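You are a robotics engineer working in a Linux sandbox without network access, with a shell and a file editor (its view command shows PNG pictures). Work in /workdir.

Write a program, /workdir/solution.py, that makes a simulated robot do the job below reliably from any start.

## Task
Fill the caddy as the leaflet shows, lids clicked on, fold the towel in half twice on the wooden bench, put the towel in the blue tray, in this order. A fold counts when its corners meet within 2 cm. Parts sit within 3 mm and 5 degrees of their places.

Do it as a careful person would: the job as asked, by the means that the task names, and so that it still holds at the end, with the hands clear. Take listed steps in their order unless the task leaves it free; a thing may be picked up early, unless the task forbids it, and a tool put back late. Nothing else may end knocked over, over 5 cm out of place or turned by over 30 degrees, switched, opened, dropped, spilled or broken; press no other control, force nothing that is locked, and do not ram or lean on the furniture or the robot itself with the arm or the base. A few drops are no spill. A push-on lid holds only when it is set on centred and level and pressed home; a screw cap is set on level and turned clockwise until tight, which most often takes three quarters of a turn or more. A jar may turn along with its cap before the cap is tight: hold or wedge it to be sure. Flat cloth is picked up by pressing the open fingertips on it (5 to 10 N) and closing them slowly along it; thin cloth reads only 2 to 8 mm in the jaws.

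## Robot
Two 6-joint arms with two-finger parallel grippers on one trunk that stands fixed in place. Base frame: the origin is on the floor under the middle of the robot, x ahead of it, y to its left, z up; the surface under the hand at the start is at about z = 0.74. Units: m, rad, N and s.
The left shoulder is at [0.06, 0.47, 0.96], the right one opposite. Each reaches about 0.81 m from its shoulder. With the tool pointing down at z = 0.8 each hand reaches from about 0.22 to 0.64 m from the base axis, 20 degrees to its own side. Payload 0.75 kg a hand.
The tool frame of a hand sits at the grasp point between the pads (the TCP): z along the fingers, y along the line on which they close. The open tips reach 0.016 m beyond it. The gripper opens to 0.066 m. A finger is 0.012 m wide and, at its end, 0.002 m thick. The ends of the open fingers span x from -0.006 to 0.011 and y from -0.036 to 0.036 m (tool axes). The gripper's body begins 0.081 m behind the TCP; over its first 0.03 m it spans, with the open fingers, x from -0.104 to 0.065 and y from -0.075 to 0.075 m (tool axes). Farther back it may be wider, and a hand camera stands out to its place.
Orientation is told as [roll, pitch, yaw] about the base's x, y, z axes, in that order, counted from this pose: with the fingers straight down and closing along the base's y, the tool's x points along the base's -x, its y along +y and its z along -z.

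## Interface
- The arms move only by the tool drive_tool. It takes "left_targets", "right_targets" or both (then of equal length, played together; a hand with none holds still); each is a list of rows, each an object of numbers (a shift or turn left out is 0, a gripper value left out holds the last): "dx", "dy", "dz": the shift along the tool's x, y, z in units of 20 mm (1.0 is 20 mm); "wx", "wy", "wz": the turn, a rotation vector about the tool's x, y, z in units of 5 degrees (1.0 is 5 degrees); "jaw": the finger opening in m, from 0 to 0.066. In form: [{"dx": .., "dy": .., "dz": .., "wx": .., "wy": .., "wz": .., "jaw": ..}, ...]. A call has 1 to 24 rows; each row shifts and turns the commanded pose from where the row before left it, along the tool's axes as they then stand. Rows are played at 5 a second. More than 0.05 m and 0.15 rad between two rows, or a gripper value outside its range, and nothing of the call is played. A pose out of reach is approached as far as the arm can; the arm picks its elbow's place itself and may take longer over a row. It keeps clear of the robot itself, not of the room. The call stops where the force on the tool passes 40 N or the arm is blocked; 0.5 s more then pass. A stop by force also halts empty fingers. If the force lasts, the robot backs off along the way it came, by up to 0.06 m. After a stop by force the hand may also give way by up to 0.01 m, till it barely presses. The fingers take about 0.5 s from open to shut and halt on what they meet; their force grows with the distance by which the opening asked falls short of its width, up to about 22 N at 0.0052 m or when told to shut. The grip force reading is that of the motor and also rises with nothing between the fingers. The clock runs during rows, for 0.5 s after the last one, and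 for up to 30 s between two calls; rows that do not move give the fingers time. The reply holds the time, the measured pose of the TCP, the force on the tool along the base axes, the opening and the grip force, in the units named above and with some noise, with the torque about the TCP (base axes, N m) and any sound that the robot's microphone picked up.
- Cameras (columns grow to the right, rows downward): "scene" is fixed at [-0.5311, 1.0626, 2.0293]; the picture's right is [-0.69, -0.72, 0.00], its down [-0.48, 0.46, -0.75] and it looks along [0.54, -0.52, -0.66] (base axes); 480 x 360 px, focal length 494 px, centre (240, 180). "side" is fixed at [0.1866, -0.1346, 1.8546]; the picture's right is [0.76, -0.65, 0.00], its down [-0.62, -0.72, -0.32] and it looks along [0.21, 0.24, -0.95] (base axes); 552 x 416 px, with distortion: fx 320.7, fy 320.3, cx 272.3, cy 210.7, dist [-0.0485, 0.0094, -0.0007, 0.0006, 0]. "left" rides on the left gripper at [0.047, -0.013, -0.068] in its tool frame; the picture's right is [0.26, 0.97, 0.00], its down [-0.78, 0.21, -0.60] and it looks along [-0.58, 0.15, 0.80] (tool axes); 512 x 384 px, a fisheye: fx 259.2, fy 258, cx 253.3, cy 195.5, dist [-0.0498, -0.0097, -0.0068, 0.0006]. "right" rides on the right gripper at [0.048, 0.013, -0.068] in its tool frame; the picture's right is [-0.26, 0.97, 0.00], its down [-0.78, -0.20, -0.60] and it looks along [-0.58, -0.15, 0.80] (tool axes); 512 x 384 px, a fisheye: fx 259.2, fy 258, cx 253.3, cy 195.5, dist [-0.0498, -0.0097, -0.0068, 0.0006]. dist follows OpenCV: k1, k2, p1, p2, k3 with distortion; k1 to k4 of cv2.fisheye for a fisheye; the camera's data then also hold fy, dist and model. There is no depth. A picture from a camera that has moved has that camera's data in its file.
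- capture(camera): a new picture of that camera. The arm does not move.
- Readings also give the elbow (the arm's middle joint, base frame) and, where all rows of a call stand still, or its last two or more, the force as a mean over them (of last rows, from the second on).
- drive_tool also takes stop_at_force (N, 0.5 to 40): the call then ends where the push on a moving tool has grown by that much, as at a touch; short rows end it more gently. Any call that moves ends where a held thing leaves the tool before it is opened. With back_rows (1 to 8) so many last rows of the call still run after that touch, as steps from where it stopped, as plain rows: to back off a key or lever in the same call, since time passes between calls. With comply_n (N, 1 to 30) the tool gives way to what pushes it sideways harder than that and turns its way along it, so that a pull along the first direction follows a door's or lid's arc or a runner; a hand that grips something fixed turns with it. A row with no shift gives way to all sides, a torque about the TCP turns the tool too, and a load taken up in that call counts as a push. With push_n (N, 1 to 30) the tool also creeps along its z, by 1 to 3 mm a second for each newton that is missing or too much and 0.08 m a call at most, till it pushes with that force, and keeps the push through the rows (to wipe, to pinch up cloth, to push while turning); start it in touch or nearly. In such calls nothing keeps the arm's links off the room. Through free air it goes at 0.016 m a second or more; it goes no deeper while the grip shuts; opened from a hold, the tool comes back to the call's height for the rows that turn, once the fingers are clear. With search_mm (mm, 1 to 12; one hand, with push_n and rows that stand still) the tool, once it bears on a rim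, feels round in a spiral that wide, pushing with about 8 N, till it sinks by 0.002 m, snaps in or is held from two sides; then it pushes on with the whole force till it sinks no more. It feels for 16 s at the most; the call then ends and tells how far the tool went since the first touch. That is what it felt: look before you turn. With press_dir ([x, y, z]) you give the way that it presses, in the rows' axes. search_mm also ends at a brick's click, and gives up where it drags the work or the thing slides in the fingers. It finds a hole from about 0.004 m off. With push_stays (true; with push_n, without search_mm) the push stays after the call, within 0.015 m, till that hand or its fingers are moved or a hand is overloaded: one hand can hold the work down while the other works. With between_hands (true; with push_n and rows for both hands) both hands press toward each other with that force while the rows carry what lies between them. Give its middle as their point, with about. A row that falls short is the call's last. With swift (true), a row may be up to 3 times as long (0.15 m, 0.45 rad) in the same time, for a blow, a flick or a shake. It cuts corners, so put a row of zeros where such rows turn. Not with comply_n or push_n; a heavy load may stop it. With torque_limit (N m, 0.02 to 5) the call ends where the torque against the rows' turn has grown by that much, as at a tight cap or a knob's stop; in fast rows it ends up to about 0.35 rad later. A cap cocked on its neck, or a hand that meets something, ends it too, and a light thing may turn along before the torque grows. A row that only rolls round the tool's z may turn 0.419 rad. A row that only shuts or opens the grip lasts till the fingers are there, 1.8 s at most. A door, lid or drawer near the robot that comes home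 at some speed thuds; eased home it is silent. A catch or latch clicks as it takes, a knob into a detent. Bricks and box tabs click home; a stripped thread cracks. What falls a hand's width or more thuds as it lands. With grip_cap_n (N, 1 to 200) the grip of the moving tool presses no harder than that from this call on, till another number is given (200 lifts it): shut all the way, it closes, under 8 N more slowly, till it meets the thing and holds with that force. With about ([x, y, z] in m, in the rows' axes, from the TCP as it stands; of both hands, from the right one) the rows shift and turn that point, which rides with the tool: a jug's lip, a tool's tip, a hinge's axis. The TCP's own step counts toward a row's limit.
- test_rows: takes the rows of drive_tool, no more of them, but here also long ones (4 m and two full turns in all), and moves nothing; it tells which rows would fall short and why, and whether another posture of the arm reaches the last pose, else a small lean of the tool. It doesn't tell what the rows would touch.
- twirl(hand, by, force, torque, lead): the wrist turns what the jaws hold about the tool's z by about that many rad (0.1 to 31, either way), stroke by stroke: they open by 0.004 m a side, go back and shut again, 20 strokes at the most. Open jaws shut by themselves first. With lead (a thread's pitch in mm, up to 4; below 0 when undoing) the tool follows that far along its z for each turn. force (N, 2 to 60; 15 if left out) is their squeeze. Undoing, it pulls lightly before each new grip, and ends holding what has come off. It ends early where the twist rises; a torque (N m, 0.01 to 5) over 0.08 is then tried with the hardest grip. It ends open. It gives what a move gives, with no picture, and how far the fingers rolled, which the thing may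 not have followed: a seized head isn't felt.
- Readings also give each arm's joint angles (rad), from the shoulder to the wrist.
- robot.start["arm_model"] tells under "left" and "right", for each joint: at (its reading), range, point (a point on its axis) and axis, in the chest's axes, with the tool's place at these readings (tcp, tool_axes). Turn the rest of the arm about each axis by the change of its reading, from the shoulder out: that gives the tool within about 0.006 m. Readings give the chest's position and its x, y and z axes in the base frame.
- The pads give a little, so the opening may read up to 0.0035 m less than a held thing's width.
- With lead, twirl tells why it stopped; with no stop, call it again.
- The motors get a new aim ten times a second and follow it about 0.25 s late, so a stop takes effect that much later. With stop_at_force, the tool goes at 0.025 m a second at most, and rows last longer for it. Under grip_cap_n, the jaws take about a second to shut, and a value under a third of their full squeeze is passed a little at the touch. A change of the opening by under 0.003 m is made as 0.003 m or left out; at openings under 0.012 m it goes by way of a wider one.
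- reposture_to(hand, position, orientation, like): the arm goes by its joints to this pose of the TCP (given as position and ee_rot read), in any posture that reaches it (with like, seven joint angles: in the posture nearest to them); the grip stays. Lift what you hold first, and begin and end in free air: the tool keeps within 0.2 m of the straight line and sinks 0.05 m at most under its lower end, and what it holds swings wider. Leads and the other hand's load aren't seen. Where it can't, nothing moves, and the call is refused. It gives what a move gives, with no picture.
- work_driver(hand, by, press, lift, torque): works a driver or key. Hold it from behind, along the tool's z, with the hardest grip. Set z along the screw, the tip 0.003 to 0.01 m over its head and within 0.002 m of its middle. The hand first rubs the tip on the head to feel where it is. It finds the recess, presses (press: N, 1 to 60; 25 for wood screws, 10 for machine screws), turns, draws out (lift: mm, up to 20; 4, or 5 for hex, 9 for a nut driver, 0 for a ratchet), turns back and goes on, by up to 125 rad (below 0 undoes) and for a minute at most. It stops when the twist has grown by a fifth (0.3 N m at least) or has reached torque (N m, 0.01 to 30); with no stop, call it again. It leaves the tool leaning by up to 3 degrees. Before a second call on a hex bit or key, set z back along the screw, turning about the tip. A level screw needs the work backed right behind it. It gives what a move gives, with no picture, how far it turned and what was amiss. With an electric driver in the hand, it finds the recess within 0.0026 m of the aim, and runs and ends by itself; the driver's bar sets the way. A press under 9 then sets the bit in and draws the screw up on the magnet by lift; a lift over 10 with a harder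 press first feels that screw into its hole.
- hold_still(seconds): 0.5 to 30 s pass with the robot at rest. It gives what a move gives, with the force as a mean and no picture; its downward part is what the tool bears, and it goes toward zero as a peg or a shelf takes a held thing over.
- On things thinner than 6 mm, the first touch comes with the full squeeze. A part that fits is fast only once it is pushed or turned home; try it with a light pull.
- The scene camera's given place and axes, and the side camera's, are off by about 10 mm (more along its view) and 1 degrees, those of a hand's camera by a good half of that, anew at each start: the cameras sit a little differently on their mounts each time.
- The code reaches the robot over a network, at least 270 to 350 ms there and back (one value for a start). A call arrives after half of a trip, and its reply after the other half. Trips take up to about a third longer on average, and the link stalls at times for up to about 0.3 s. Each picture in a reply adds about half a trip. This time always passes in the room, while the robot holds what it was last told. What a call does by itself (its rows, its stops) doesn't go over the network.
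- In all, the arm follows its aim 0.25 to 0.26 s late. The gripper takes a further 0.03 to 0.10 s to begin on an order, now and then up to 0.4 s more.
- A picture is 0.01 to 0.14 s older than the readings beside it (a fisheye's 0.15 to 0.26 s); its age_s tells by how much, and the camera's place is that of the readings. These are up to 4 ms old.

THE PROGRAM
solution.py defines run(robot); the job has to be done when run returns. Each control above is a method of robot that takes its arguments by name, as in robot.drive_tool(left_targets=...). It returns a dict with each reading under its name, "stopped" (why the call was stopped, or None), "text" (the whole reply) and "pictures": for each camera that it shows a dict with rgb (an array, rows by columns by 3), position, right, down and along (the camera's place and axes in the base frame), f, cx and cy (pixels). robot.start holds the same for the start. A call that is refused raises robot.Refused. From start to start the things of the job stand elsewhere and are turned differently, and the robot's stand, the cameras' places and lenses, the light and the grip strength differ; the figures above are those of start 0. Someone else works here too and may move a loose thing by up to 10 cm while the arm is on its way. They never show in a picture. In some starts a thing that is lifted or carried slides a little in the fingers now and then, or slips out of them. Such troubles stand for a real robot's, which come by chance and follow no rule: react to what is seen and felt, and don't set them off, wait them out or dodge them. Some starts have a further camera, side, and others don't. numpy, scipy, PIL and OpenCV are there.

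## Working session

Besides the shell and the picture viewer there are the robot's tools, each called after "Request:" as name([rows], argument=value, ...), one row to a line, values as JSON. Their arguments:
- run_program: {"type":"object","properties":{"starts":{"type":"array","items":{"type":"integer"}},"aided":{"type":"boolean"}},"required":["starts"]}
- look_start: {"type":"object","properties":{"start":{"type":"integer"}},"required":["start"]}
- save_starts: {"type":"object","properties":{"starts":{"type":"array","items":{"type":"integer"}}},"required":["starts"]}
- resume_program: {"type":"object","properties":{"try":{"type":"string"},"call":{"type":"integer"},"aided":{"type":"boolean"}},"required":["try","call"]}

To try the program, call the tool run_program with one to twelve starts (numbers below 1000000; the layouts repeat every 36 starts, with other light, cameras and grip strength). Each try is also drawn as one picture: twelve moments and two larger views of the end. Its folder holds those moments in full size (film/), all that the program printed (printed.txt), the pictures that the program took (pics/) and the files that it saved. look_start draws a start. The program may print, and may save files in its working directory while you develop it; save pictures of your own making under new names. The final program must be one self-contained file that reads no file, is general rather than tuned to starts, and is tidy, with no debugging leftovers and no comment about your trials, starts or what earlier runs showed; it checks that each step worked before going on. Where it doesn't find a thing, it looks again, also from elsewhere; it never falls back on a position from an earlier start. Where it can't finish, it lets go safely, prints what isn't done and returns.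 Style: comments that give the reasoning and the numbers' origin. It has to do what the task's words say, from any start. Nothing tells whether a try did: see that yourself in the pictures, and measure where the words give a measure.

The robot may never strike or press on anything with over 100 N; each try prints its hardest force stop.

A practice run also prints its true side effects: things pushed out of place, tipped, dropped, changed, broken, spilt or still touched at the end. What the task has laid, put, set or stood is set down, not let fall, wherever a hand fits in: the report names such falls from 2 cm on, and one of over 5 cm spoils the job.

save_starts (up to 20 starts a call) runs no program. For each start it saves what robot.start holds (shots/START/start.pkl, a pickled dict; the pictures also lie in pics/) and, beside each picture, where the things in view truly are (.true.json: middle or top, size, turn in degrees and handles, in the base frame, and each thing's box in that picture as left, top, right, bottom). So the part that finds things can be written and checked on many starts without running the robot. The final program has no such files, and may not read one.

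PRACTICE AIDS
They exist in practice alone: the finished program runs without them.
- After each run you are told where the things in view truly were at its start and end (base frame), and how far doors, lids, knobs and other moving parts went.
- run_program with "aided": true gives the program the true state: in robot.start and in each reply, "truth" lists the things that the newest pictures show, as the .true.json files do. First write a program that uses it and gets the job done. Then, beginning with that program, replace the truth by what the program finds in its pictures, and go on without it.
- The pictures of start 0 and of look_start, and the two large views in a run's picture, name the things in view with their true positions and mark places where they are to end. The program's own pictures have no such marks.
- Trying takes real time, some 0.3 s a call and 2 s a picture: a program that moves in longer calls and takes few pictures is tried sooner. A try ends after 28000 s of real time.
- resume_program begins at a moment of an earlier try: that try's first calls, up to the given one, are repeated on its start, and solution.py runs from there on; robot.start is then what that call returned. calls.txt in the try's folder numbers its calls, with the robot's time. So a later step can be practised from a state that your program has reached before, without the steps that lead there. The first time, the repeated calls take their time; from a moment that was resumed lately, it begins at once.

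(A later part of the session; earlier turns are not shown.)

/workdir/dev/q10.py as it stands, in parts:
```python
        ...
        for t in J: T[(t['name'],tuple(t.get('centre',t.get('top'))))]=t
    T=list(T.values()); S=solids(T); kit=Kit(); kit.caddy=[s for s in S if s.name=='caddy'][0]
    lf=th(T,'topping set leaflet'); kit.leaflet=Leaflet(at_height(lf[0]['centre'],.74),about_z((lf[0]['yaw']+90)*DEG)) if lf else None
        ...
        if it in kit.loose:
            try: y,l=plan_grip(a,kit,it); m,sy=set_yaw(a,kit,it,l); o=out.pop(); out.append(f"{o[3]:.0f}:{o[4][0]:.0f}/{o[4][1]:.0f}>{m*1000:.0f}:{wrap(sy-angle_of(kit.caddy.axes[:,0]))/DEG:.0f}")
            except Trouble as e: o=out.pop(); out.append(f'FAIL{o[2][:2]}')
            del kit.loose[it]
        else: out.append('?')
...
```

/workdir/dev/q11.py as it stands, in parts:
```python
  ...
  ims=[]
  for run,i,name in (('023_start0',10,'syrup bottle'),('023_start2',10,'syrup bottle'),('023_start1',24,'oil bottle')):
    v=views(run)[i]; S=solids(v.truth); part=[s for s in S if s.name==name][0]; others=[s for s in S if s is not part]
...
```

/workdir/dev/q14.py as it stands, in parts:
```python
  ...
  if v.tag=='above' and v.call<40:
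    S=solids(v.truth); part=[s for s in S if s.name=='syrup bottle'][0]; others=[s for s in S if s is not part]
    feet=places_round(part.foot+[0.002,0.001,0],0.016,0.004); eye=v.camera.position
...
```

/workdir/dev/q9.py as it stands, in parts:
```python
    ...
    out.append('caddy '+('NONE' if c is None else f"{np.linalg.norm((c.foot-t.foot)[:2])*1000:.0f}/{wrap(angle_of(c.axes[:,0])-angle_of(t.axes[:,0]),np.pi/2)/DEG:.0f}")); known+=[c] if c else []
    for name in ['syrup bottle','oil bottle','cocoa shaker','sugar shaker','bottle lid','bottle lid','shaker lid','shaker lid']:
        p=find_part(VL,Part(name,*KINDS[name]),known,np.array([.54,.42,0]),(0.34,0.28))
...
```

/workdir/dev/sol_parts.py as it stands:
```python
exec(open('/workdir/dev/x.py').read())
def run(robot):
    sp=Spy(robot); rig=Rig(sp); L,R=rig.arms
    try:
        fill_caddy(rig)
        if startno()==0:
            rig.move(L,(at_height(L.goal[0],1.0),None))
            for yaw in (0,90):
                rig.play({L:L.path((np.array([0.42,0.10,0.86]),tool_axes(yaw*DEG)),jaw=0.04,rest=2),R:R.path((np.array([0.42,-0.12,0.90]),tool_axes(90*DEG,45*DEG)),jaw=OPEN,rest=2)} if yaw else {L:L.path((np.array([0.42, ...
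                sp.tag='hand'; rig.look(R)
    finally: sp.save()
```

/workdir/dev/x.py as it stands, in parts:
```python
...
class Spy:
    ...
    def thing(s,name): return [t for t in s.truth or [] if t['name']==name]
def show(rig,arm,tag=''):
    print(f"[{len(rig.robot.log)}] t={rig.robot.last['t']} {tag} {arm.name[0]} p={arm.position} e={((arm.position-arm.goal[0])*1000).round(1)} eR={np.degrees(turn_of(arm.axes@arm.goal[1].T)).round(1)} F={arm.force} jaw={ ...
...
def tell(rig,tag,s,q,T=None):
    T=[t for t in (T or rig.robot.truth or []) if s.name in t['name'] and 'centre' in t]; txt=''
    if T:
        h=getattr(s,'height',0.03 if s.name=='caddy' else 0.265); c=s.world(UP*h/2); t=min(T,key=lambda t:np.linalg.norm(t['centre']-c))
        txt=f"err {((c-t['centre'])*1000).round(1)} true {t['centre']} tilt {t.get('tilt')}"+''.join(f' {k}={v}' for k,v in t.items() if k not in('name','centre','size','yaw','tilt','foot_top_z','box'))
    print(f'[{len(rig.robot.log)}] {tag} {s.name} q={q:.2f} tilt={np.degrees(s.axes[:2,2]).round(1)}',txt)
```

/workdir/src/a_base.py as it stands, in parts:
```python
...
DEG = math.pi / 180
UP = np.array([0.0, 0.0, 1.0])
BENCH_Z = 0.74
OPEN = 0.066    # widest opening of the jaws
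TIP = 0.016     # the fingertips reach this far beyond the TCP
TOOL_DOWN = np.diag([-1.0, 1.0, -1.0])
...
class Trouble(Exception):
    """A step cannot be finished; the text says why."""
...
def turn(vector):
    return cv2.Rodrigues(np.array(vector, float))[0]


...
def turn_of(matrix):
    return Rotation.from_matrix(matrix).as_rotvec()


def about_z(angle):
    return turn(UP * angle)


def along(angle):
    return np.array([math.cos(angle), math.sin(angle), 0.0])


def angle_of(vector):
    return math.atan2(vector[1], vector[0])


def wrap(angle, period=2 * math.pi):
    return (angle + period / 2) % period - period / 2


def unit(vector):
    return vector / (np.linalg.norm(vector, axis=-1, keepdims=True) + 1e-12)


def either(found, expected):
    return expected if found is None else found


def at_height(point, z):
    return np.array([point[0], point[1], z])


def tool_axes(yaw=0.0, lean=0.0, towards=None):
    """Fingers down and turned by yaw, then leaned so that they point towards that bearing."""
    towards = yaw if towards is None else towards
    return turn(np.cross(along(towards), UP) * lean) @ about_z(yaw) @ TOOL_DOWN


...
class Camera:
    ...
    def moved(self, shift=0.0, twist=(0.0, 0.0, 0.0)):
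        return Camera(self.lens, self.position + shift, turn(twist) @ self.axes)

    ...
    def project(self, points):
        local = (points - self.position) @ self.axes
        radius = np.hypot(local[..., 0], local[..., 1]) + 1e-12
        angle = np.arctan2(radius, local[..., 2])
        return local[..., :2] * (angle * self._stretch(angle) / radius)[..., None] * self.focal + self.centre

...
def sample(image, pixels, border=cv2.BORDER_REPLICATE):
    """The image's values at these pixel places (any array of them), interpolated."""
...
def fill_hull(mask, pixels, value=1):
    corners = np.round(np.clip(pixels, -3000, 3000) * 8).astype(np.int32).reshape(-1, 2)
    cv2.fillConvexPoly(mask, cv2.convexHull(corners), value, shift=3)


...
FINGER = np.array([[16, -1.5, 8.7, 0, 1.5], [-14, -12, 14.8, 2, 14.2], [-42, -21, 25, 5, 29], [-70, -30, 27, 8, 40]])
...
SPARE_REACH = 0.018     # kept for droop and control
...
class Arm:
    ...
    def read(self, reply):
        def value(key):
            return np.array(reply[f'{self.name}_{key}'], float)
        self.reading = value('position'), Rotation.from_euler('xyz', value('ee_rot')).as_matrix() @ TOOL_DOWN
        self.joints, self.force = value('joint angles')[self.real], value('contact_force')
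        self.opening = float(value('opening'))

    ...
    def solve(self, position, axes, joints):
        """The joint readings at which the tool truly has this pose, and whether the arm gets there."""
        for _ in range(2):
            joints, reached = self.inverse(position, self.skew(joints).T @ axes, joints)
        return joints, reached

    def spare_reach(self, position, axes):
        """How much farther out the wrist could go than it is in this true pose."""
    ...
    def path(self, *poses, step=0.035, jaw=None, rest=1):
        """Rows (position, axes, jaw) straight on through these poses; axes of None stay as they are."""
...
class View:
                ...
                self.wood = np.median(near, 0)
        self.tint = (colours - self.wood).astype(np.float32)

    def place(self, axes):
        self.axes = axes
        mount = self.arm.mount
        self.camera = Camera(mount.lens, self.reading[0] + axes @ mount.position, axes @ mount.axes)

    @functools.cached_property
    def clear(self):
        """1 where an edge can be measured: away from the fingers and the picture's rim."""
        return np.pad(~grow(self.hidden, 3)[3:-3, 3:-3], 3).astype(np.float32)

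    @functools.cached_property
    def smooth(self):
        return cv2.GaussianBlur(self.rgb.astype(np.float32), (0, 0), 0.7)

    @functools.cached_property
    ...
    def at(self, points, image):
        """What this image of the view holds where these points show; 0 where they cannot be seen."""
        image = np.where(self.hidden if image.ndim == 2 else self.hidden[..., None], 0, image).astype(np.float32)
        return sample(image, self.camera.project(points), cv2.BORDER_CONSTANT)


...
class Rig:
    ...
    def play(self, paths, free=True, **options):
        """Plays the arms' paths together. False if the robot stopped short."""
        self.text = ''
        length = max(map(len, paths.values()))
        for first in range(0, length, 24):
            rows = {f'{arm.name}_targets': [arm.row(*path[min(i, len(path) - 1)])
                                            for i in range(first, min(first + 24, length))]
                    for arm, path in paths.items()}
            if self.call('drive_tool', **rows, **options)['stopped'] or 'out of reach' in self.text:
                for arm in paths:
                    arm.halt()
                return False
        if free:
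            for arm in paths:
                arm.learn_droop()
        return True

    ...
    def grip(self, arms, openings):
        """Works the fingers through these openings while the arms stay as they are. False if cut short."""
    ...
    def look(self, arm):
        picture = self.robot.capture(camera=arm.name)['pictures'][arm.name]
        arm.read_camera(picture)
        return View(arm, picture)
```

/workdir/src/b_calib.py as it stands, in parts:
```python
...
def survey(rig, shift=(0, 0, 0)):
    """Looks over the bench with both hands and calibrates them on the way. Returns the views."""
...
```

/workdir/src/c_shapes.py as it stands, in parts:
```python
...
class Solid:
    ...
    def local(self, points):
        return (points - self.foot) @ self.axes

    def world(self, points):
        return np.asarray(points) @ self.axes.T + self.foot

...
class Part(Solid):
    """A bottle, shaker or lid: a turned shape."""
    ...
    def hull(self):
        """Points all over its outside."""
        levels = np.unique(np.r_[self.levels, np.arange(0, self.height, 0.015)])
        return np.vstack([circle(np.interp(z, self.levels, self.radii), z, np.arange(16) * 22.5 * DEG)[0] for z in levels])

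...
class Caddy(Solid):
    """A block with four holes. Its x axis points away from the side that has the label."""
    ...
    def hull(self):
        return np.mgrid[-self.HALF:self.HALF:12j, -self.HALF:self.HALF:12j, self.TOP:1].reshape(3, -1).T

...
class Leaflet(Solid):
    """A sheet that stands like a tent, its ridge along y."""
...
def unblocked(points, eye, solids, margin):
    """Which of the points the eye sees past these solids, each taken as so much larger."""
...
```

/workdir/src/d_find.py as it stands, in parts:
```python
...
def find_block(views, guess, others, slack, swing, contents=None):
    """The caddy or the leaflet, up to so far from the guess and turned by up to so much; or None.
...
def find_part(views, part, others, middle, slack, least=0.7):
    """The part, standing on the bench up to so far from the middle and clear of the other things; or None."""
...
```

```bash
cd /workdir; cp src/h_caddy.py dev/h_caddy_old.py; cat > src/h_caddy.py <<'EOF'


# ---------------------------------------------------------------- room for the left hand

GRIP_POINT = np.array([0.003, 0, 0.008])    # the middle of the pads, in tool axes
# Boxes round the gripper's body (tool axes, mm): its rail, the bracket across it, the camera, the motor and wrist.
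BODY = np.array([[[-35, -75, -111], [35, 75, -81]], [[-104, -30, -140], [65, 30, -81]],
                 [[35, -28, -95], [65, 3, -60]], [[-45, -45, -240], [45, 45, -111]]]) / 1000


def grip_pose(point, yaw, lean):
    axes = tool_axes(yaw, lean)
    return point - axes @ GRIP_POINT, axes


def yaw_of(axes):
    return angle_of(axes[:, 1]) - 90 * DEG


def hand_gap(points, opening):
    """How far these points (tool axes) are from the hand."""
    body = np.maximum(np.maximum(BODY[:, 0] - points[:, None], points[:, None] - BODY[:, 1]), 0)
    x, y, z = points[:, 0], np.abs(points[:, 1]) - opening / 2, points[:, 2]
    levels, *bounds = FINGER[::-1].T / 1000
    x0, x1, y0, y1 = (np.interp(z, levels, bound) for bound in bounds)
    finger = np.maximum([np.maximum(x0 - x, x - x1), np.maximum(y0 - y, y - y1), z - TIP], 0)
    return np.minimum(np.linalg.norm(body, axis=2).min(1), np.linalg.norm(finger, axis=0))


def surfaces(things):
    return np.vstack([thing.world(thing.hull()) for thing in things])


def room(pose, opening, points, rise=0.0):
    """The least gap from the hand to these points or the bench, in this pose and on the way up from it."""
    position, axes = pose
    points = points[np.linalg.norm((points - position)[:, :2], axis=1) < 0.22] - position
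    points = np.vstack([points - UP * z for z in np.arange(0, rise + 1e-6, 0.012)])
    lowest = position[2] + (BODY * axes[2]).min(1).sum(1).min()
    return hand_gap(points @ axes, opening).min(initial=lowest - BENCH_Z)


def reaches(arm, position, axes, spare=SPARE_REACH):
    """Whether the arm gets to this pose with its elbow up, its wrist well bent and no joint near its end."""
    if arm.spare_reach(position, axes) < spare:
        return False
    wrist = position - axes[:, 2] * arm.hand_length - arm.shoulder
    bearing = angle_of(wrist)
    joints, reached = arm.solve(position, axes, np.array([-bearing, 0.4, 1.4, 0, 1.2, wrap(yaw_of(axes) - bearing)]))
    return (reached and math.hypot(*wrist[:2]) > 0.13 and joints[4] > 0.2 and abs(joints[3]) < 1.1
            and (arm.limits[2:, 0] + 0.12 < joints[2:]).all() and (joints[2:] < arm.limits[2:, 1] - 0.12).all())


def best_yaw(arm, point, lean, usual, opening, points, rise, spare=SPARE_REACH):
    """The most room that the hand can have at this point, up to 10 mm, and the yaw nearest the usual one for it."""
    best = -1.0, None
    for aside in sorted(range(-170, 181, 10), key=abs):
        if best[0] >= 0.010 - abs(aside) * 2e-5:
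            break
        position, axes = grip_pose(point, usual + aside * DEG, lean)
        if reaches(arm, position, axes, spare) and reaches(arm, position + UP * rise, axes, spare - 0.01):
            merit = min(room((position, axes), opening, points, rise), 0.010) - abs(aside) * 2e-5
            best = max(best, (merit, usual + aside * DEG), key=lambda pair: pair[0])
    return best


def way_over(arm, pose, points, below):
    """Poses that lead up and across to over this one, clear of the points. The load hangs so far below the TCP."""
    (start, first), (end, last) = arm.goal, pose
    # The wrist cannot roll past the way that points back at the shoulder, so it turns the other way round.
    bearings = [angle_of(position - arm.shoulder) for position in (start, end)]
    yaws = [bearing + wrap(yaw_of(axes) - bearing) for bearing, axes in zip(bearings, (first, last))]
    tilts = [turn_of(about_z(-yaw) @ axes @ TOOL_DOWN) for yaw, axes in zip(yaws, (first, last))]
    way = []
    for t in np.linspace(0, 1, 9):
        axes = about_z(yaws[0] + (yaws[1] - yaws[0]) * t) @ turn(tilts[0] + (tilts[1] - tilts[0]) * t) @ TOOL_DOWN
        way.append((start + (end - start) * t, axes))
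    under = np.any([np.linalg.norm((points - position)[:, :2], axis=1) < 0.06 for position, _ in way], 0)
    level = min(max(start[2], end[2], points[under, 2].max(initial=BENCH_Z) + below + 0.018), 1.06)
    while level < 1.05 and min(room((at_height(position, level), axes), OPEN, points) for position, axes in way) < 0.015:
        level += 0.015
    poses = []
    for position, axes in way:
        position = at_height(position, level)
        while arm.spare_reach(position, axes) < 0.002:      # higher up the arm reaches less far
            position = position - unit((position - arm.shoulder) * [1, 1, 0]) * 0.003
        poses.append((position, axes))
    return poses


# ---------------------------------------------------------------- what goes where

class Item:
    """A step of the leaflet: the part, the hole that it goes to, and how it is held and set."""

    def __init__(self, name, outline, colour, hole, grip, rise=0.0, entry=Caddy.TOP - Caddy.FLOOR):
        self.part = Part(name, outline, colour)
        self.place = Caddy.HOLES[hole] + UP * rise    # its foot when home, in the caddy's axes
        self.grip = grip        # the pads hold it this far over its foot
        self.entry = entry      # it starts to enter the hole, or to go over the neck, this far from home
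        self.is_lid = rise > 0
        self.wide, self.loose = 2 * self.part.radius + 0.018, 2 * self.part.radius + 0.007    # to take it, to let it go
        self.rise = self.part.height - grip + 0.025     # so much higher, the fingertips are clear of it
        self.home = False

    def fills(self, opening):
        return -0.004 < opening - 2 * self.part.radius < 0.002     # the pads give a little


def leaflet_steps():
    """As the leaflet shows them, with the label in front: bottles at the back, shakers, then red and blue lids."""
    return ([Item('syrup bottle', BOTTLE, 'orange', 0, 0.062), Item('oil bottle', BOTTLE, 'yellow', 1, 0.062),
             Item('sugar shaker', SHAKER, 'white', 2, 0.040), Item('cocoa shaker', SHAKER, 'brown', 3, 0.040)]
            + [Item('bottle lid', BOTTLE_LID, 'red', hole, 0.020, 0.0893, 0.0112) for hole in (0, 1)]
            + [Item('shaker lid', SHAKER_LID, 'blue', hole, 0.0115, 0.0561, 0.008) for hole in (2, 3)])


def label_share(view, caddy, others):
    """How much of the caddy's front is white where the label belongs; None if the view doesn't show that."""
    points = caddy.world([[-caddy.HALF, y, z] for y in np.linspace(-0.04, 0.04, 15) for z in (0.012, 0.017, 0.022)])
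    eye = view.camera.position
    pixels = view.camera.project(points)
    shown = (sample(view.clear, pixels, cv2.BORDER_CONSTANT) > 0.99) & unblocked(points, eye, others, 0.003)
    if caddy.local(eye)[0] > -caddy.HALF or np.linalg.norm(pixels[21] - pixels[23]) < 2.0 or shown.mean() < 0.4:
        return None
    # The sides lie in shadow, so it is told by its want of colour and not by its brightness.
    return np.mean(sample(view.tint[..., 0], pixels[shown]) < 0.06)


# ---------------------------------------------------------------- filling the caddy

# The left hand's lookouts over the parts: place, yaw and lean. All are above the leaflet's ridge.
PART_LOOKOUTS = [((0.54, 0.46, 1.04), 0, 20), ((0.46, 0.50, 1.03), 0, 0), ((0.28, 0.46, 1.03), 0, 0)]
MORE_LOOKOUTS = [((0.40, 0.32, 1.03), 40, 0), ((0.56, 0.34, 1.04), 30, 15), ((0.55, 0.58, 1.04), -30, 15),
                 ((0.38, 0.60, 1.03), -30, 0)]
PARTS_AREA = np.array([0.54, 0.42, BENCH_Z]), (0.36, 0.30)     # the bench's left half: middle and half sizes


class Astray(Trouble):
    """Something isn't where it was last seen: a new look may help."""


class Filler:
    """The left hand's work on the caddy, and what it knows of the things there."""

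    def __init__(self, rig):
        self.rig, self.arm, self.items = rig, rig.left, leaflet_steps()
        self.caddy = self.leaflet = None
        self.loose = {}                     # item -> its part where it stands on the bench
        self.item = self.held = None        # what is in the hand, and its part in the tool's axes

    # -------- the things

    def contents(self, caddy=None):
        caddy = either(caddy, self.caddy)
        return [item.part.at(caddy.world(item.place), caddy.axes) for item in self.items if item.home]

    def things(self, but=None):
        return ([*filter(None, [self.caddy, self.leaflet]), *self.contents()]
                + [part for item, part in self.loose.items() if item is not but])

    @property
    def load(self):
        """The held part where it now is."""
        return self.held.at(self.arm.position + self.arm.axes @ self.held.foot, self.arm.axes @ self.held.axes)

    @load.setter
    def load(self, part):
        self.held = part.at((part.foot - self.arm.position) @ self.arm.axes, self.arm.axes.T @ part.axes)

    def look_out(self, lookouts):
        views = []
        for place, yaw, lean in lookouts:
            self.move((np.array(place), tool_axes(yaw * DEG, lean * DEG)), rest=2)
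            self.rig.robot.tag='parts'  #D
            views.append(self.rig.look(self.arm))
            if self.item:
                views[-1].hide(surfaces([self.load]))
        return views

    def find_all(self, views):
        """Looks for the caddy and the loose parts in these views. True if all of them are there."""
        middle, slack = PARTS_AREA
        guess = Caddy(middle - [0.1, 0, 0], np.eye(3) if self.caddy is None else self.caddy.axes)
        caddy = find_block(views, guess, [], (0.26, 0.24), 42 * DEG, self.contents)
        if caddy is None:
            return False
        self.caddy, self.loose = caddy, {}
        wanted = [item for item in self.items if not item.home and item is not self.item]
        # White is the least telling paint, so the sugar comes after all that has a white label.
        for item in sorted(wanted, key=lambda item: (item.is_lid, item.part.colour == 'white')):
            part = find_part(views, item.part, self.things(), middle, slack)
            if part:
                self.loose[item] = part
        return len(self.loose) == len(wanted)

    def look_over(self, views=()):
        """Finds everything anew, from above."""
        position, axes = self.arm.goal
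        if position[2] < 1.0:
            self.move(way_over(self.arm, (at_height(position, 1.02), axes), np.zeros((1, 3)), 0)[-1], rest=0)
        views = [*views, *self.look_out(PART_LOOKOUTS)]
        if not self.find_all(views):
            self.find_all(views + self.look_out(MORE_LOOKOUTS))
        for t in self.things(): tell(self.rig,'found',t,0,self.rig.robot.truth)  #D

    def find_front(self):
        """Turns the caddy's axes so that the label is in front, looking at one side after the other."""
        for quarter in (0, 2, 1, 3):
            bearing = angle_of(self.caddy.axes[:, 0]) + quarter * 90 * DEG
            caddy, share = self.caddy.at(self.caddy.foot, about_z(bearing)), None
            for aslant in (0, 45, -45, 60, -60):
                yaw, back = bearing + aslant * DEG, 0.05 + abs(aslant) / 900
                pose = grip_pose(at_height(caddy.world([-caddy.HALF, 0, 0]) - along(yaw) * back, 0.93), yaw, 10 * DEG)
                if share is None and reaches(self.arm, *pose) and room(pose, OPEN, surfaces(self.things())) > 0.02:
                    self.travel(pose)
                    self.rig.robot.tag='label'  #D
                    view, others = self.rig.look(self.arm), list(self.loose.values())
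                    found, agrees = fit(view, caddy, others, (0.004, 0.004, 0.002), (0.01, 0.01, 0.02))
                    share = label_share(view, found, others) if agrees > 0.55 else None
                    print('label',quarter,aslant,agrees,share)  #D
            if either(share, 0.0) > 0.4:
                self.caddy = caddy
                return
        raise Astray("the caddy's label is nowhere to be seen")

    # -------- moving

    def move(self, *poses, **options):
        self.follow(self.arm.path(*poses, **options))

    def follow(self, rows, free=True):
        arm, item = self.arm, self.item
        done = self.rig.play({arm: rows}, free)
        if item and not item.fills(arm.opening):
            show(self.rig,arm,'LOST')  #D
            self.item = self.held = None
            self.rig.grip([arm], [item.wide] * 3)
            raise Astray(f'the {item.part.name} slipped out of the fingers')
        if not done and 'out of reach' not in self.rig.text:
            raise Astray('the left hand met something')

    def travel(self, pose, jaw=None, descend=True):
        below = -(self.arm.axes @ self.held.foot)[2] if self.item else TIP
        poses = way_over(self.arm, pose, surfaces(self.things()), below)
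        self.move(*poses, *[pose] * descend, step=0.03, jaw=jaw, rest=2)

    def sink(self, pose, heights):
        """Comes down to so high over the pose, step by step.

        A joint that turns back sticks for 2 to 4 mm, but steps that all go down bring the miss under 1 mm.
        """
        for height in heights:
            self.move((pose[0] + UP * height, pose[1]), step=0.012)

    def press(self, pose, height, push=0.0):
        """Takes the load down to so high over the pose, where it may meet something. Returns how high it stays."""
        end = pose[0] + UP * height, pose[1]
        self.follow(self.arm.path(end, step=0.005, rest=0) + [(*end, 0.0, push)] * (2 if push else 1), free=False)
        print('   press',round(height,4),push,((self.load.foot-pose[0]-pose[1]@self.held.foot)*1000).round(1),self.arm.force,self.arm.opening)  #D
        return (self.load.foot - pose[0] - pose[1] @ self.held.foot)[2]

    def holding_over(self, foot, yaw):
        """The pose with this yaw in which the held part stands upright on that foot."""
        axes = tool_axes(yaw, self.lean)
        axes = turn(np.cross(axes @ self.held.axes[:, 2], UP)) @ axes
        return foot - axes @ self.held.foot, axes

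    @property
    def lean(self):
        return math.asin(-self.held.axes[0, 2])

    # -------- taking a part

    def set_yaw(self, item, lean):
        """Room and yaw for setting the item in. The camera is best on the caddy's front side, over the low shakers."""
        point = self.caddy.world(item.place) + UP * item.grip
        others = [thing for thing in self.things(item) if np.linalg.norm((thing.foot - point)[:2]) > 0.01]
        return best_yaw(self.arm, point, lean, angle_of(self.caddy.axes[:, 0]), item.loose, surfaces(others), 0.06)

    def plan_grip(self, item):
        """Yaw and lean for taking the item, and whether it can go into the caddy with that lean."""
        arm, part, points = self.arm, self.loose[item], surfaces(self.things(item))
        plans = []
        for spare, leans in ((SPARE_REACH, (15, 20, 25, 10, 30, 35, 5, 0, 40, 45, 50)), (0.004, (35, 40, 45, 50, 55, 60))):
            for lean in np.array(leans) * DEG:
                gap, yaw = best_yaw(arm, part.foot + UP * item.grip, lean, angle_of(part.foot - arm.shoulder),
                                    item.wide, points, item.rise, spare)
                gap = gap - abs(lean - 15 * DEG) * 0.003
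                if gap > 0.008 and lean < 36 * DEG or gap > 0.003:
                    plans.append((min(gap, self.set_yaw(item, lean)[0] + 0.003 if lean < 36 * DEG else -1), yaw, lean, True))
                    if plans[-1][0] > 0.008:
                        return plans[-1][1:]
                if yaw is not None:     # a second grip costs time, so it has to win some room
                    plans.append(((gap + min(0.0, arm.spare_reach(*grip_pose(part.foot + UP * item.grip, yaw, lean))
                                             - SPARE_REACH) / 5) * 0.4, yaw, lean, False))
        if not plans:
            raise Trouble(f'the {part.name} is out of reach')
        return max(plans, key=lambda plan: plan[0])[1:]

    def pick_up(self, item, yaw, lean):
        part, others = self.loose[item], self.things(item)
        above = grip_pose(part.foot + UP * (item.grip + item.rise), yaw, lean)
        self.travel(above, item.wide)
        self.rig.robot.tag='above'  #D
        view = self.rig.look(self.arm)
        part = find_part([view], part, others, part.foot, 0.016, 0.45)    # seen this flat, paint shines
        if part is None:
            raise Astray(f'the {item.part.name} has moved')
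        part, _ = fit(view, part, others, (0.002, 0.002, 0.003), (0.012, 0.012, 1e-4))
        tell(self.rig,'above',part,_)  #D
        for _ in range(3):
            self.sink(grip_pose(part.foot + UP * item.grip, yaw, lean), (0.012, 0.005, 0.0))
            self.rig.robot.tag='at'  #D
            part, agrees = fit(self.rig.look(self.arm), part, others, (0.002, 0.002, 0.0015), (0.012, 0.012, 1e-4))
            tell(self.rig,'at',part,agrees)  #D
            if agrees < 0.5:
                raise Astray(f'the {part.name} has moved')
            self.load = part
            miss = self.held.world(UP * item.grip) - GRIP_POINT
            print('   grip miss',(miss*1000).round(1))  #D
            if np.linalg.norm(miss / [0.0018, 0.003, 0.002]) < 1:
                break
        self.rig.grip([self.arm], [item.loose - 0.003, 0, 0, 0])
        self.item, self.held = item, self.held.at(self.held.foot - [0, miss[1], 0])     # the pads centre it
        del self.loose[item]
        self.move((self.arm.goal[0] + UP * 0.02, None), step=0.01)

    def release(self):
        item, self.item, self.held = self.item, None, None
        self.rig.grip([self.arm], [item.loose] * 3)
        self.move((self.arm.goal[0] + UP * item.rise, None), step=0.015)

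    def see_load(self, view):
        """Measures how the part sits in the fingers: it may have slid down or swung between the pads."""
        arm = self.arm
        fits = [fit(view, self.load, [], (0.002 * size, 0.0005, 0.003 * size), (0.012, 0.04 * size, 1e-4), arm.axes,
                    arm.position + arm.axes @ GRIP_POINT) for size in (1, 3)]
        part, agrees = fits[1] if fits[1][1] > fits[0][1] + 0.08 else fits[0]
        tell(self.rig,'held',part,agrees); before=self.held  #D
        if agrees > 0.45:
            self.load = part
        print('    slid',((self.held.foot-before.foot)*1000).round(1),round(self.lean/DEG,1),[round(f[1],2) for f in fits])  #D

    def put_down(self):
        """Stands the held part on the nearest free spot of the bench that is within easy reach."""
        arm, item, points = self.arm, self.item, surfaces(self.things())
        # The towel lies right of y = 0.31; the bench's left edge is 0.65 m from its middle.
        spots = np.mgrid[0.32:0.66:0.02, 0.35:self.rig.bench[1] + 0.60:0.02, BENCH_Z:1].reshape(3, -1).T
        gaps = np.array([np.linalg.norm((points - spot)[:, :2], axis=1).min() for spot in spots])
        for spot in spots[np.argsort(np.linalg.norm(spots - self.load.foot, axis=1) + 8 * np.maximum(0.055 - gaps, 0))]:
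            gap, yaw = best_yaw(arm, spot + UP * item.grip, self.lean, angle_of(spot - arm.shoulder), item.wide, points, 0.06)
            if gap > 0.006:
                break
        else:
            raise Trouble(f'there is no room to put the {item.part.name} down')
        self.travel(self.holding_over(spot + UP * 0.03, yaw))
        self.rig.robot.tag='park'  #D
        self.see_load(self.rig.look(arm))
        pose = self.holding_over(spot, yaw)
        self.sink(pose, (0.016, 0.010))
        for height in (0.004, 0.0, -0.004, -0.008):     # the bench's height is known to some 5 mm only
            if self.press(pose, height) > height + 0.0025:
                break
        self.loose[item] = item.part.at(at_height(self.load.foot, BENCH_Z))
        self.press(pose, (self.load.foot - spot)[2])
        self.release()

    # -------- setting it in

    def sight(self, slack=0.004):
        """Where the held part's foot belongs. One picture shows both, so the camera's own error drops out."""
        item, view = self.item, self.rig.look(self.arm)
        self.see_load(view)
        others = [self.load, *self.loose.values()]
        caddy, agrees = fit(view, self.caddy, others + self.contents(), (slack, slack, 0.002), (0.012, 0.012, 0.025))
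        tell(self.rig,'caddy',caddy,agrees)  #D
        if agrees < 0.5:
            raise Astray('the caddy has moved')
        self.caddy = caddy.at(caddy.foot, about_z(angle_of(caddy.axes[:, 0])))
        place = caddy.world(item.place)
        if item.is_lid:     # what it goes on has a millimetre of play in its hole
            vessel, *rest = sorted(self.contents(caddy), key=lambda thing: np.linalg.norm((thing.foot - place)[:2]))
            vessel, agrees = fit(view, vessel, [caddy, *rest, *others], (0.001,) * 3, (0.008, 0.008, 1e-4), pivot=place)
            tell(self.rig,'vessel',vessel,agrees)  #D
            if agrees > 0.5:
                place = vessel.world(UP * (item.place[2] - Caddy.FLOOR))
        print('   off',((self.load.foot-place)*1000).round(1),'place',place)  #D
        return place

    def enter(self, place, yaw, aside):
        """Starts the part into its hole or over its neck. Returns the pose in which it is home, or None if it catches."""
        item = self.item
        # The arm gives outward when it presses, so an aim 0.7 mm inward is the middle of what goes in.
        aim = place - unit((place - self.arm.shoulder) * [1, 1, 0]) * 0.0007 + aside
        pose = self.holding_over(aim, yaw)
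        for _ in range(3):
            self.sink(pose, item.entry + np.array([0.009, 0.006, 0.003]))
            print('   gate',((self.load.foot-aim-UP*item.entry)*1000).round(1))  #D
            if np.linalg.norm((self.load.foot - aim)[:2]) < 0.0012:
                break
        depth = min(0.005, item.entry / 2)
        self.press(pose, item.entry - 0.001)
        return pose if self.press(pose, item.entry - depth) < item.entry - depth / 2 else None

    def push_home(self, pose):
        """True once a lid has clicked, which takes 6 to 16 N, or a vessel stands on its hole's floor."""
        if not self.item.is_lid:
            self.press(pose, 0.005)
            return any(self.press(pose, 0.0, push) < 0.003 for push in (2, 6))
        for push in (4, 10, 16, 22):
            if 'snap' not in self.rig.text:
                self.press(pose, 0.0, push)
        return 'snap' in self.rig.text

    def set_in(self):
        item = self.item
        gap, yaw = self.set_yaw(item, self.lean)
        print('set',gap,yaw and np.degrees(yaw))  #D
        if gap < 0.001:
            return self.put_down()
        # The first look is from over everything in the caddy, in case that has been moved.
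        place = self.caddy.world(item.place)
        self.travel(self.holding_over(place + UP * (item.entry + 0.035), yaw), descend=False)
        self.rig.robot.tag='over'  #D
        place = self.sight(0.005)
        for attempt in range(6):
            self.sink(self.holding_over(place + UP * item.entry, yaw), (0.022, 0.013))
            place = self.sight()
            pose = self.enter(place, yaw, along(attempt * 2.4) * 0.001 * (attempt > 1))
            if pose and self.push_home(pose):
                self.press(pose, (self.load.foot - place)[2])   # eases off, so that the hand doesn't jerk on opening
                item.home = True
                self.release()
                self.rig.robot.tag='after'; self.rig.look(self.arm); tell(self.rig,'after',item.part.at(place),0)  #D
                return
            print('CAUGHT')  #D
            self.follow(self.arm.path((self.arm.goal[0] + UP * (item.entry + 0.01 - (self.load.foot - place)[2]), None),
                                      step=0.008), free=False)
        self.put_down()

    # -------- the whole step

    def keep_trying(self, step, done):
        """Repeats the step until it is done, looking everything over whenever something has gone astray."""
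        trouble = None
        for _ in range(8):
            try:
                if trouble:
                    self.look_over()
                    trouble = None
                step()
            except Astray as error:
                print('ASTRAY',error)  #D
                trouble = error
            if done():
                return
        raise either(trouble, Trouble('a part does not go home'))

    def bring(self, item):
        if self.item is None:
            if item not in self.loose:
                raise Astray(f'the {item.part.name} is nowhere to be seen')
            yaw, lean, direct = self.plan_grip(item)
            print('plan',item.part.name,self.loose[item].foot,round(yaw/DEG),round(lean/DEG),direct,self.rig.robot.last['t'])  #D
            self.pick_up(item, yaw, lean)
            if not direct:
                return self.put_down()
        self.set_in()

    def fill(self):
        views = survey(self.rig)
        self.leaflet = find_block(views, Leaflet(self.rig.bench + [0.2, 0.02, 0]), [], (0.15, 0.2), 21 * DEG)
        self.look_over(views[::2])
        if self.caddy is None:
            raise Trouble('the caddy is nowhere to be seen')
        self.find_front()
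        for item in self.items:
            self.keep_trying(lambda: self.bring(item), lambda: item.home)
EOF
python - <<'EOF'
p='/workdir/src/a_base.py'; s=open(p).read()
s=s.replace('''    @functools.cached_property
    def clear(self):''','''    def hide(self, points):
        """Leaves out what lies behind the thing that these points span."""
        mask = self.hidden.astype(np.uint8)
        fill_hull(mask, self.camera.project(points))
        self.hidden = mask > 0

    @functools.cached_property
    def clear(self):''')
open(p,'w').write(s)
p='/workdir/dev/q10.py'; s=open(p).read()
s=s.replace("kit=Kit();","kit=Filler(type('R',(),dict(left=a)));")
a=s.index("            try: y,l"); b=s.index("            del kit.loose")
s=s[:a]+'''            try:
                y,l,d=kit.plan_grip(it); m,sy=kit.set_yaw(it,l); pose=grip_pose(kit.loose[it].foot+UP*it.grip,y,l); g=room(pose,it.wide,surfaces(kit.things(it)),it.rise)
                out.append(f"{min(g,.02)*1000:.0f}:{y/DEG:.0f}/{l/DEG:.0f}"+(f">{m*1000:.0f}:{wrap(sy-angle_of(kit.caddy.axes[:,0]))/DEG:.0f}" if d else f"PARK({a.spare_reach(*pose)*1000:.0f})"))
            except Trouble as e: out.append(f'FAIL{kit.loose[it].foot[:2]}')
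'''+s[b:]
open(p,'w').write(s)
EOF
cd dev; time python q10.py
```

```text
0 - 20:-15/15>10:0 20:18/15>9:30 20:13/15>10:0 20:8/15>9:30 12:-18/15>10:0 20:-4/15>10:0 16:-10/45PARK(20) 20:-7/15>10:0 2s
1 - 20:-7/35>9:50 20:-7/15>9:30 20:4/15>10:0 17:-9/15>9:30 20:-18/15>10:0 20:10/15>10:0 20:-28/15>10:0 12:-7/5>10:0 3s
2 - 20:3/15>10:0 12:-39/15>9:30 16:-4/20>9:0 20:-9/15>9:30 20:-17/15>10:0 20:15/15>10:0 20:9/15>10:0 15:-47/15>10:0 1s
3 L 20:-18/15>10:0 20:-5/15>9:30 12:-12/15>10:0 20:8/15>9:30 20:-2/15>10:0 20:-10/15>10:0 13:-140/15>10:0 20:-12/15>10:0 6s
4 - 20:-0/15>10:0 20:15/15>9:30 20:15/15>9:30 20:2/35>9:40 12:-90/15>10:0 20:5/15>10:0 20:-18/15>10:0 20:-13/15>10:0 1s
5 - 11:-8/50PARK(7) 20:-3/15>9:30 20:-12/15>10:0 20:6/15>9:30 20:15/15>10:0 20:6/15>10:0 20:-20/15>10:0 20:-9/15>10:0 1s
6 - 20:15/15>10:0 20:-6/45PARK(24) 20:-9/15>10:0 17:-1/15>9:30 12:-139/20>10:0 11:1/5>10:0 20:-14/15>10:0 20:0/15>10:0 9s
7 - 20:-20/30>9:30 16:-0/15>9:30 20:-2/15>10:0 20:10/15>9:30 14:-20/15>10:0 20:-12/15>10:0 20:-19/15>10:0 20:9/15>10:0 1s
8 - 20:-25/15>10:0 20:-1/15>9:30 20:-3/15>10:0 20:-19/20>8:20 20:-11/15>10:0 20:-5/15>10:0 20:-22/15>10:0 20:-21/15>10:0 1s
9 L 20:-12/15>10:0 18:-12/35>9:40 20:2/15>10:0 20:-14/15>9:30 20:-3/15>10:0 18:-24/15>10:0 20:4/15>10:0 20:-5/15>10:0 1s
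10 - 20:8/15>10:0 20:1/15>9:30 20:-9/35>9:50 19:-24/15>9:30 15:55/5>10:0 20:14/15>10:0 20:-10/15>10:0 20:-13/15>10:0 4s
11 - 20:15/15>10:0 20:14/15>9:30 20:-7/35>7:-70 20:-13/15>9:30 12:33/15>10:0 20:0/15>10:0 20:-8/15>10:0 20:4/15>10:0 2s
12 L 20:15/15>10:0 18:-8/15>9:30 19:0/15>10:0 20:-7/15>9:30 20:7/15>10:0 20:4/15>10:0 13:-56/15>10:0 18:2/15>10:0 1s
13 L 20:-5/15>10:0 20:-16/15>9:30 20:-15/15>10:0 17:-4/15>9:30 20:4/15>10:0 20:-23/15>10:0 20:8/15>10:0 20:-5/35>9:30 1s
14 - 20:8/15>10:0 20:-8/35>9:30 20:0/15>10:0 20:-20/15>9:30 20:7/15>10:0 20:-8/15>10:0 20:-12/15>10:0 11:7/0>10:0 4s
15 - 20:-7/15>10:0 20:-16/15>9:30 20:19/15>10:0 20:4/15>9:30 16:-21/15>10:0 9:26/5>10:0 20:-17/15>10:0 20:-0/15>10:0 3s
16 - 20:7/15>10:0 20:-9/25>10:20 20:4/20>9:0 13:-14/15>9:30 20:-13/15>10:0 20:-24/15>10:0 20:-17/30>10:20 20:-4/15>10:0 2s
17 - 20:-19/15>10:0 20:9/15>9:30 15:-5/15>10:0 12:23/15>9:30 16:-56/15>10:0 20:-4/20>10:0 20:-1/15>10:0 20:-12/20>10:0 1s
18 - 20:1/15>10:0 20:-10/15>9:30 20:-13/55PARK(15) 20:3/15>9:30 20:-20/15>10:0 20:-13/45PARK(22) 10:-12/5>10:0 20:-24/15>10:0 4s
19 L 20:-12/15>10:0 20:2/35>9:40 20:-15/20>9:40 20:-10/15>9:30 20:-3/15>10:0 20:-3/15>10:0 20:-23/15>10:0 20:3/15>10:0 1s
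20 - 20:1/20>10:0 20:-6/15>9:30 15:-7/15>10:0 20:14/15>9:30 11:-40/15>10:0 20:-9/15>10:0 20:-14/15>10:0 20:6/15>10:0 1s
21 - 20:-12/15>10:0 20:-1/15>9:30 20:-0/15>9:30 20:16/15>9:30 11:59/5>10:0 20:-23/15>10:0 10:-70/5>10:0 20:-11/35>9:40 6s
22 - 20:-17/15>10:0 20:-7/15>9:30 20:-16/20>9:0 20:10/15>9:30 20:-3/15>10:0 12:27/0>10:0 19:1/15>10:0 20:-36/15>10:0 4s
23 - 20:-19/15>10:0 20:-5/15>9:30 20:6/15>10:0 20:1/15>9:30 20:-2/15>10:0 20:-2/15>10:0 20:18/15>10:0 20:-9/15>10:0 1s
24 - 20:16/15>10:0 20:-16/15>9:30 20:0/15>10:0 20:-5/15>9:30 20:-5/20>10:0 20:-5/15>10:0 20:12/15>10:0 20:-15/20>10:0 1s
25 - 20:-2/30>9:30 20:-8/15>9:30 20:0/15>10:0 20:16/15>9:30 20:12/15>10:0 10:-35/0>10:0 20:10/15>10:0 20:8/15>10:0 4s
26 L 20:9/15>10:0 10:-11/15>9:30 20:6/30>9:50 20:-13/30>8:40 20:22/15>10:0 18:-19/15>10:0 20:-17/15>10:0 20:-3/15>10:0 2s
27 L 20:-12/15>10:0 17:-1/15>9:30 12:-60/35>9:50 20:6/15>9:30 20:-2/15>10:0 20:-14/35>10:10 10:33/5>10:0 20:-16/15>10:0 4s
28 - 20:14/15>10:0 20:-9/15>9:30 20:-1/15>10:0 20:-13/15>9:30 20:-19/15>10:0 11:-15/0>10:0 16:-5/45PARK(5) 20:1/15>10:0 4s
29 - 20:-15/35>9:50 20:1/15>9:30 20:-11/15>10:0 14:-3/15>9:30 20:-6/15>10:0 20:-14/15>10:0 20:10/15>10:0 20:-9/25>10:0 1s
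30 - 20:-16/15>10:0 20:18/15>9:30 20:15/15>10:0 20:-9/35>2:80 20:-3/15>10:0 16:-15/15>10:0 20:-16/25>10:0 20:-2/20>10:0 2s
31 - 20:6/15>10:0 20:-1/15>9:30 20:-1/15>9:30 20:-17/15>9:30 20:-2/15>10:0 20:-35/15>10:0 20:-17/15>10:0 20:14/15>10:0 1s
32 L 20:14/15>10:0 20:-17/15>9:30 20:-1/15>9:30 20:-15/20>8:20 20:15/15>10:0 20:-10/15>10:0 20:-8/15>10:0 10:-134/25>10:0 8s
33 L 20:-2/35>9:50 19:-14/15>9:30 20:20/15>10:0 20:-13/15>9:30 20:-6/15>10:0 20:13/15>10:0 13:-99/15>10:0 20:1/15>10:0 2s
34 - 20:5/15>10:10 20:-14/15>9:30 20:7/15>9:30 20:-19/15>9:30 20:3/15>10:10 20:-2/15>10:-20 20:-22/15>10:10 20:-12/35>10:20 1s
35 L 20:4/15>10:0 11:8/15>9:30 20:12/15>10:0 20:6/15>9:30 20:-4/15>10:0 20:-33/15>10:0 14:-20/20>10:0 20:-12/15>10:0 1s
real	1m38.892s
user	1m38.144s
sys	0m0.598s
```

```bash
cd /workdir; sed -i 's/fill_caddy(rig)/Filler(rig).fill()/' dev/sol_parts.py; cp dev/sol_parts.py solution.py; cat > dev/ps.sh <<'EOF'
#!/bin/bash
# summary of parts runs
for d in /workdir/runs/$1_start*; do echo "== $(basename $d): $(grep -c '^plan' $d/out.txt) plans, $(grep -c 'snap' $d/out.txt) snaps, $(grep -c 'CAUGHT' $d/out.txt) caught, $(grep -c ' gate' $d/out.txt) gates"; grep -E "ASTRAY|LOST|STOPPED|Trouble|False|thud" $d/out.txt | cut -c1-170; tail -2 $d/printed.txt 2>/dev/null | cut -c1-200; done
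EOF
chmod +x dev/ps.sh
```

```text
(no output)
```

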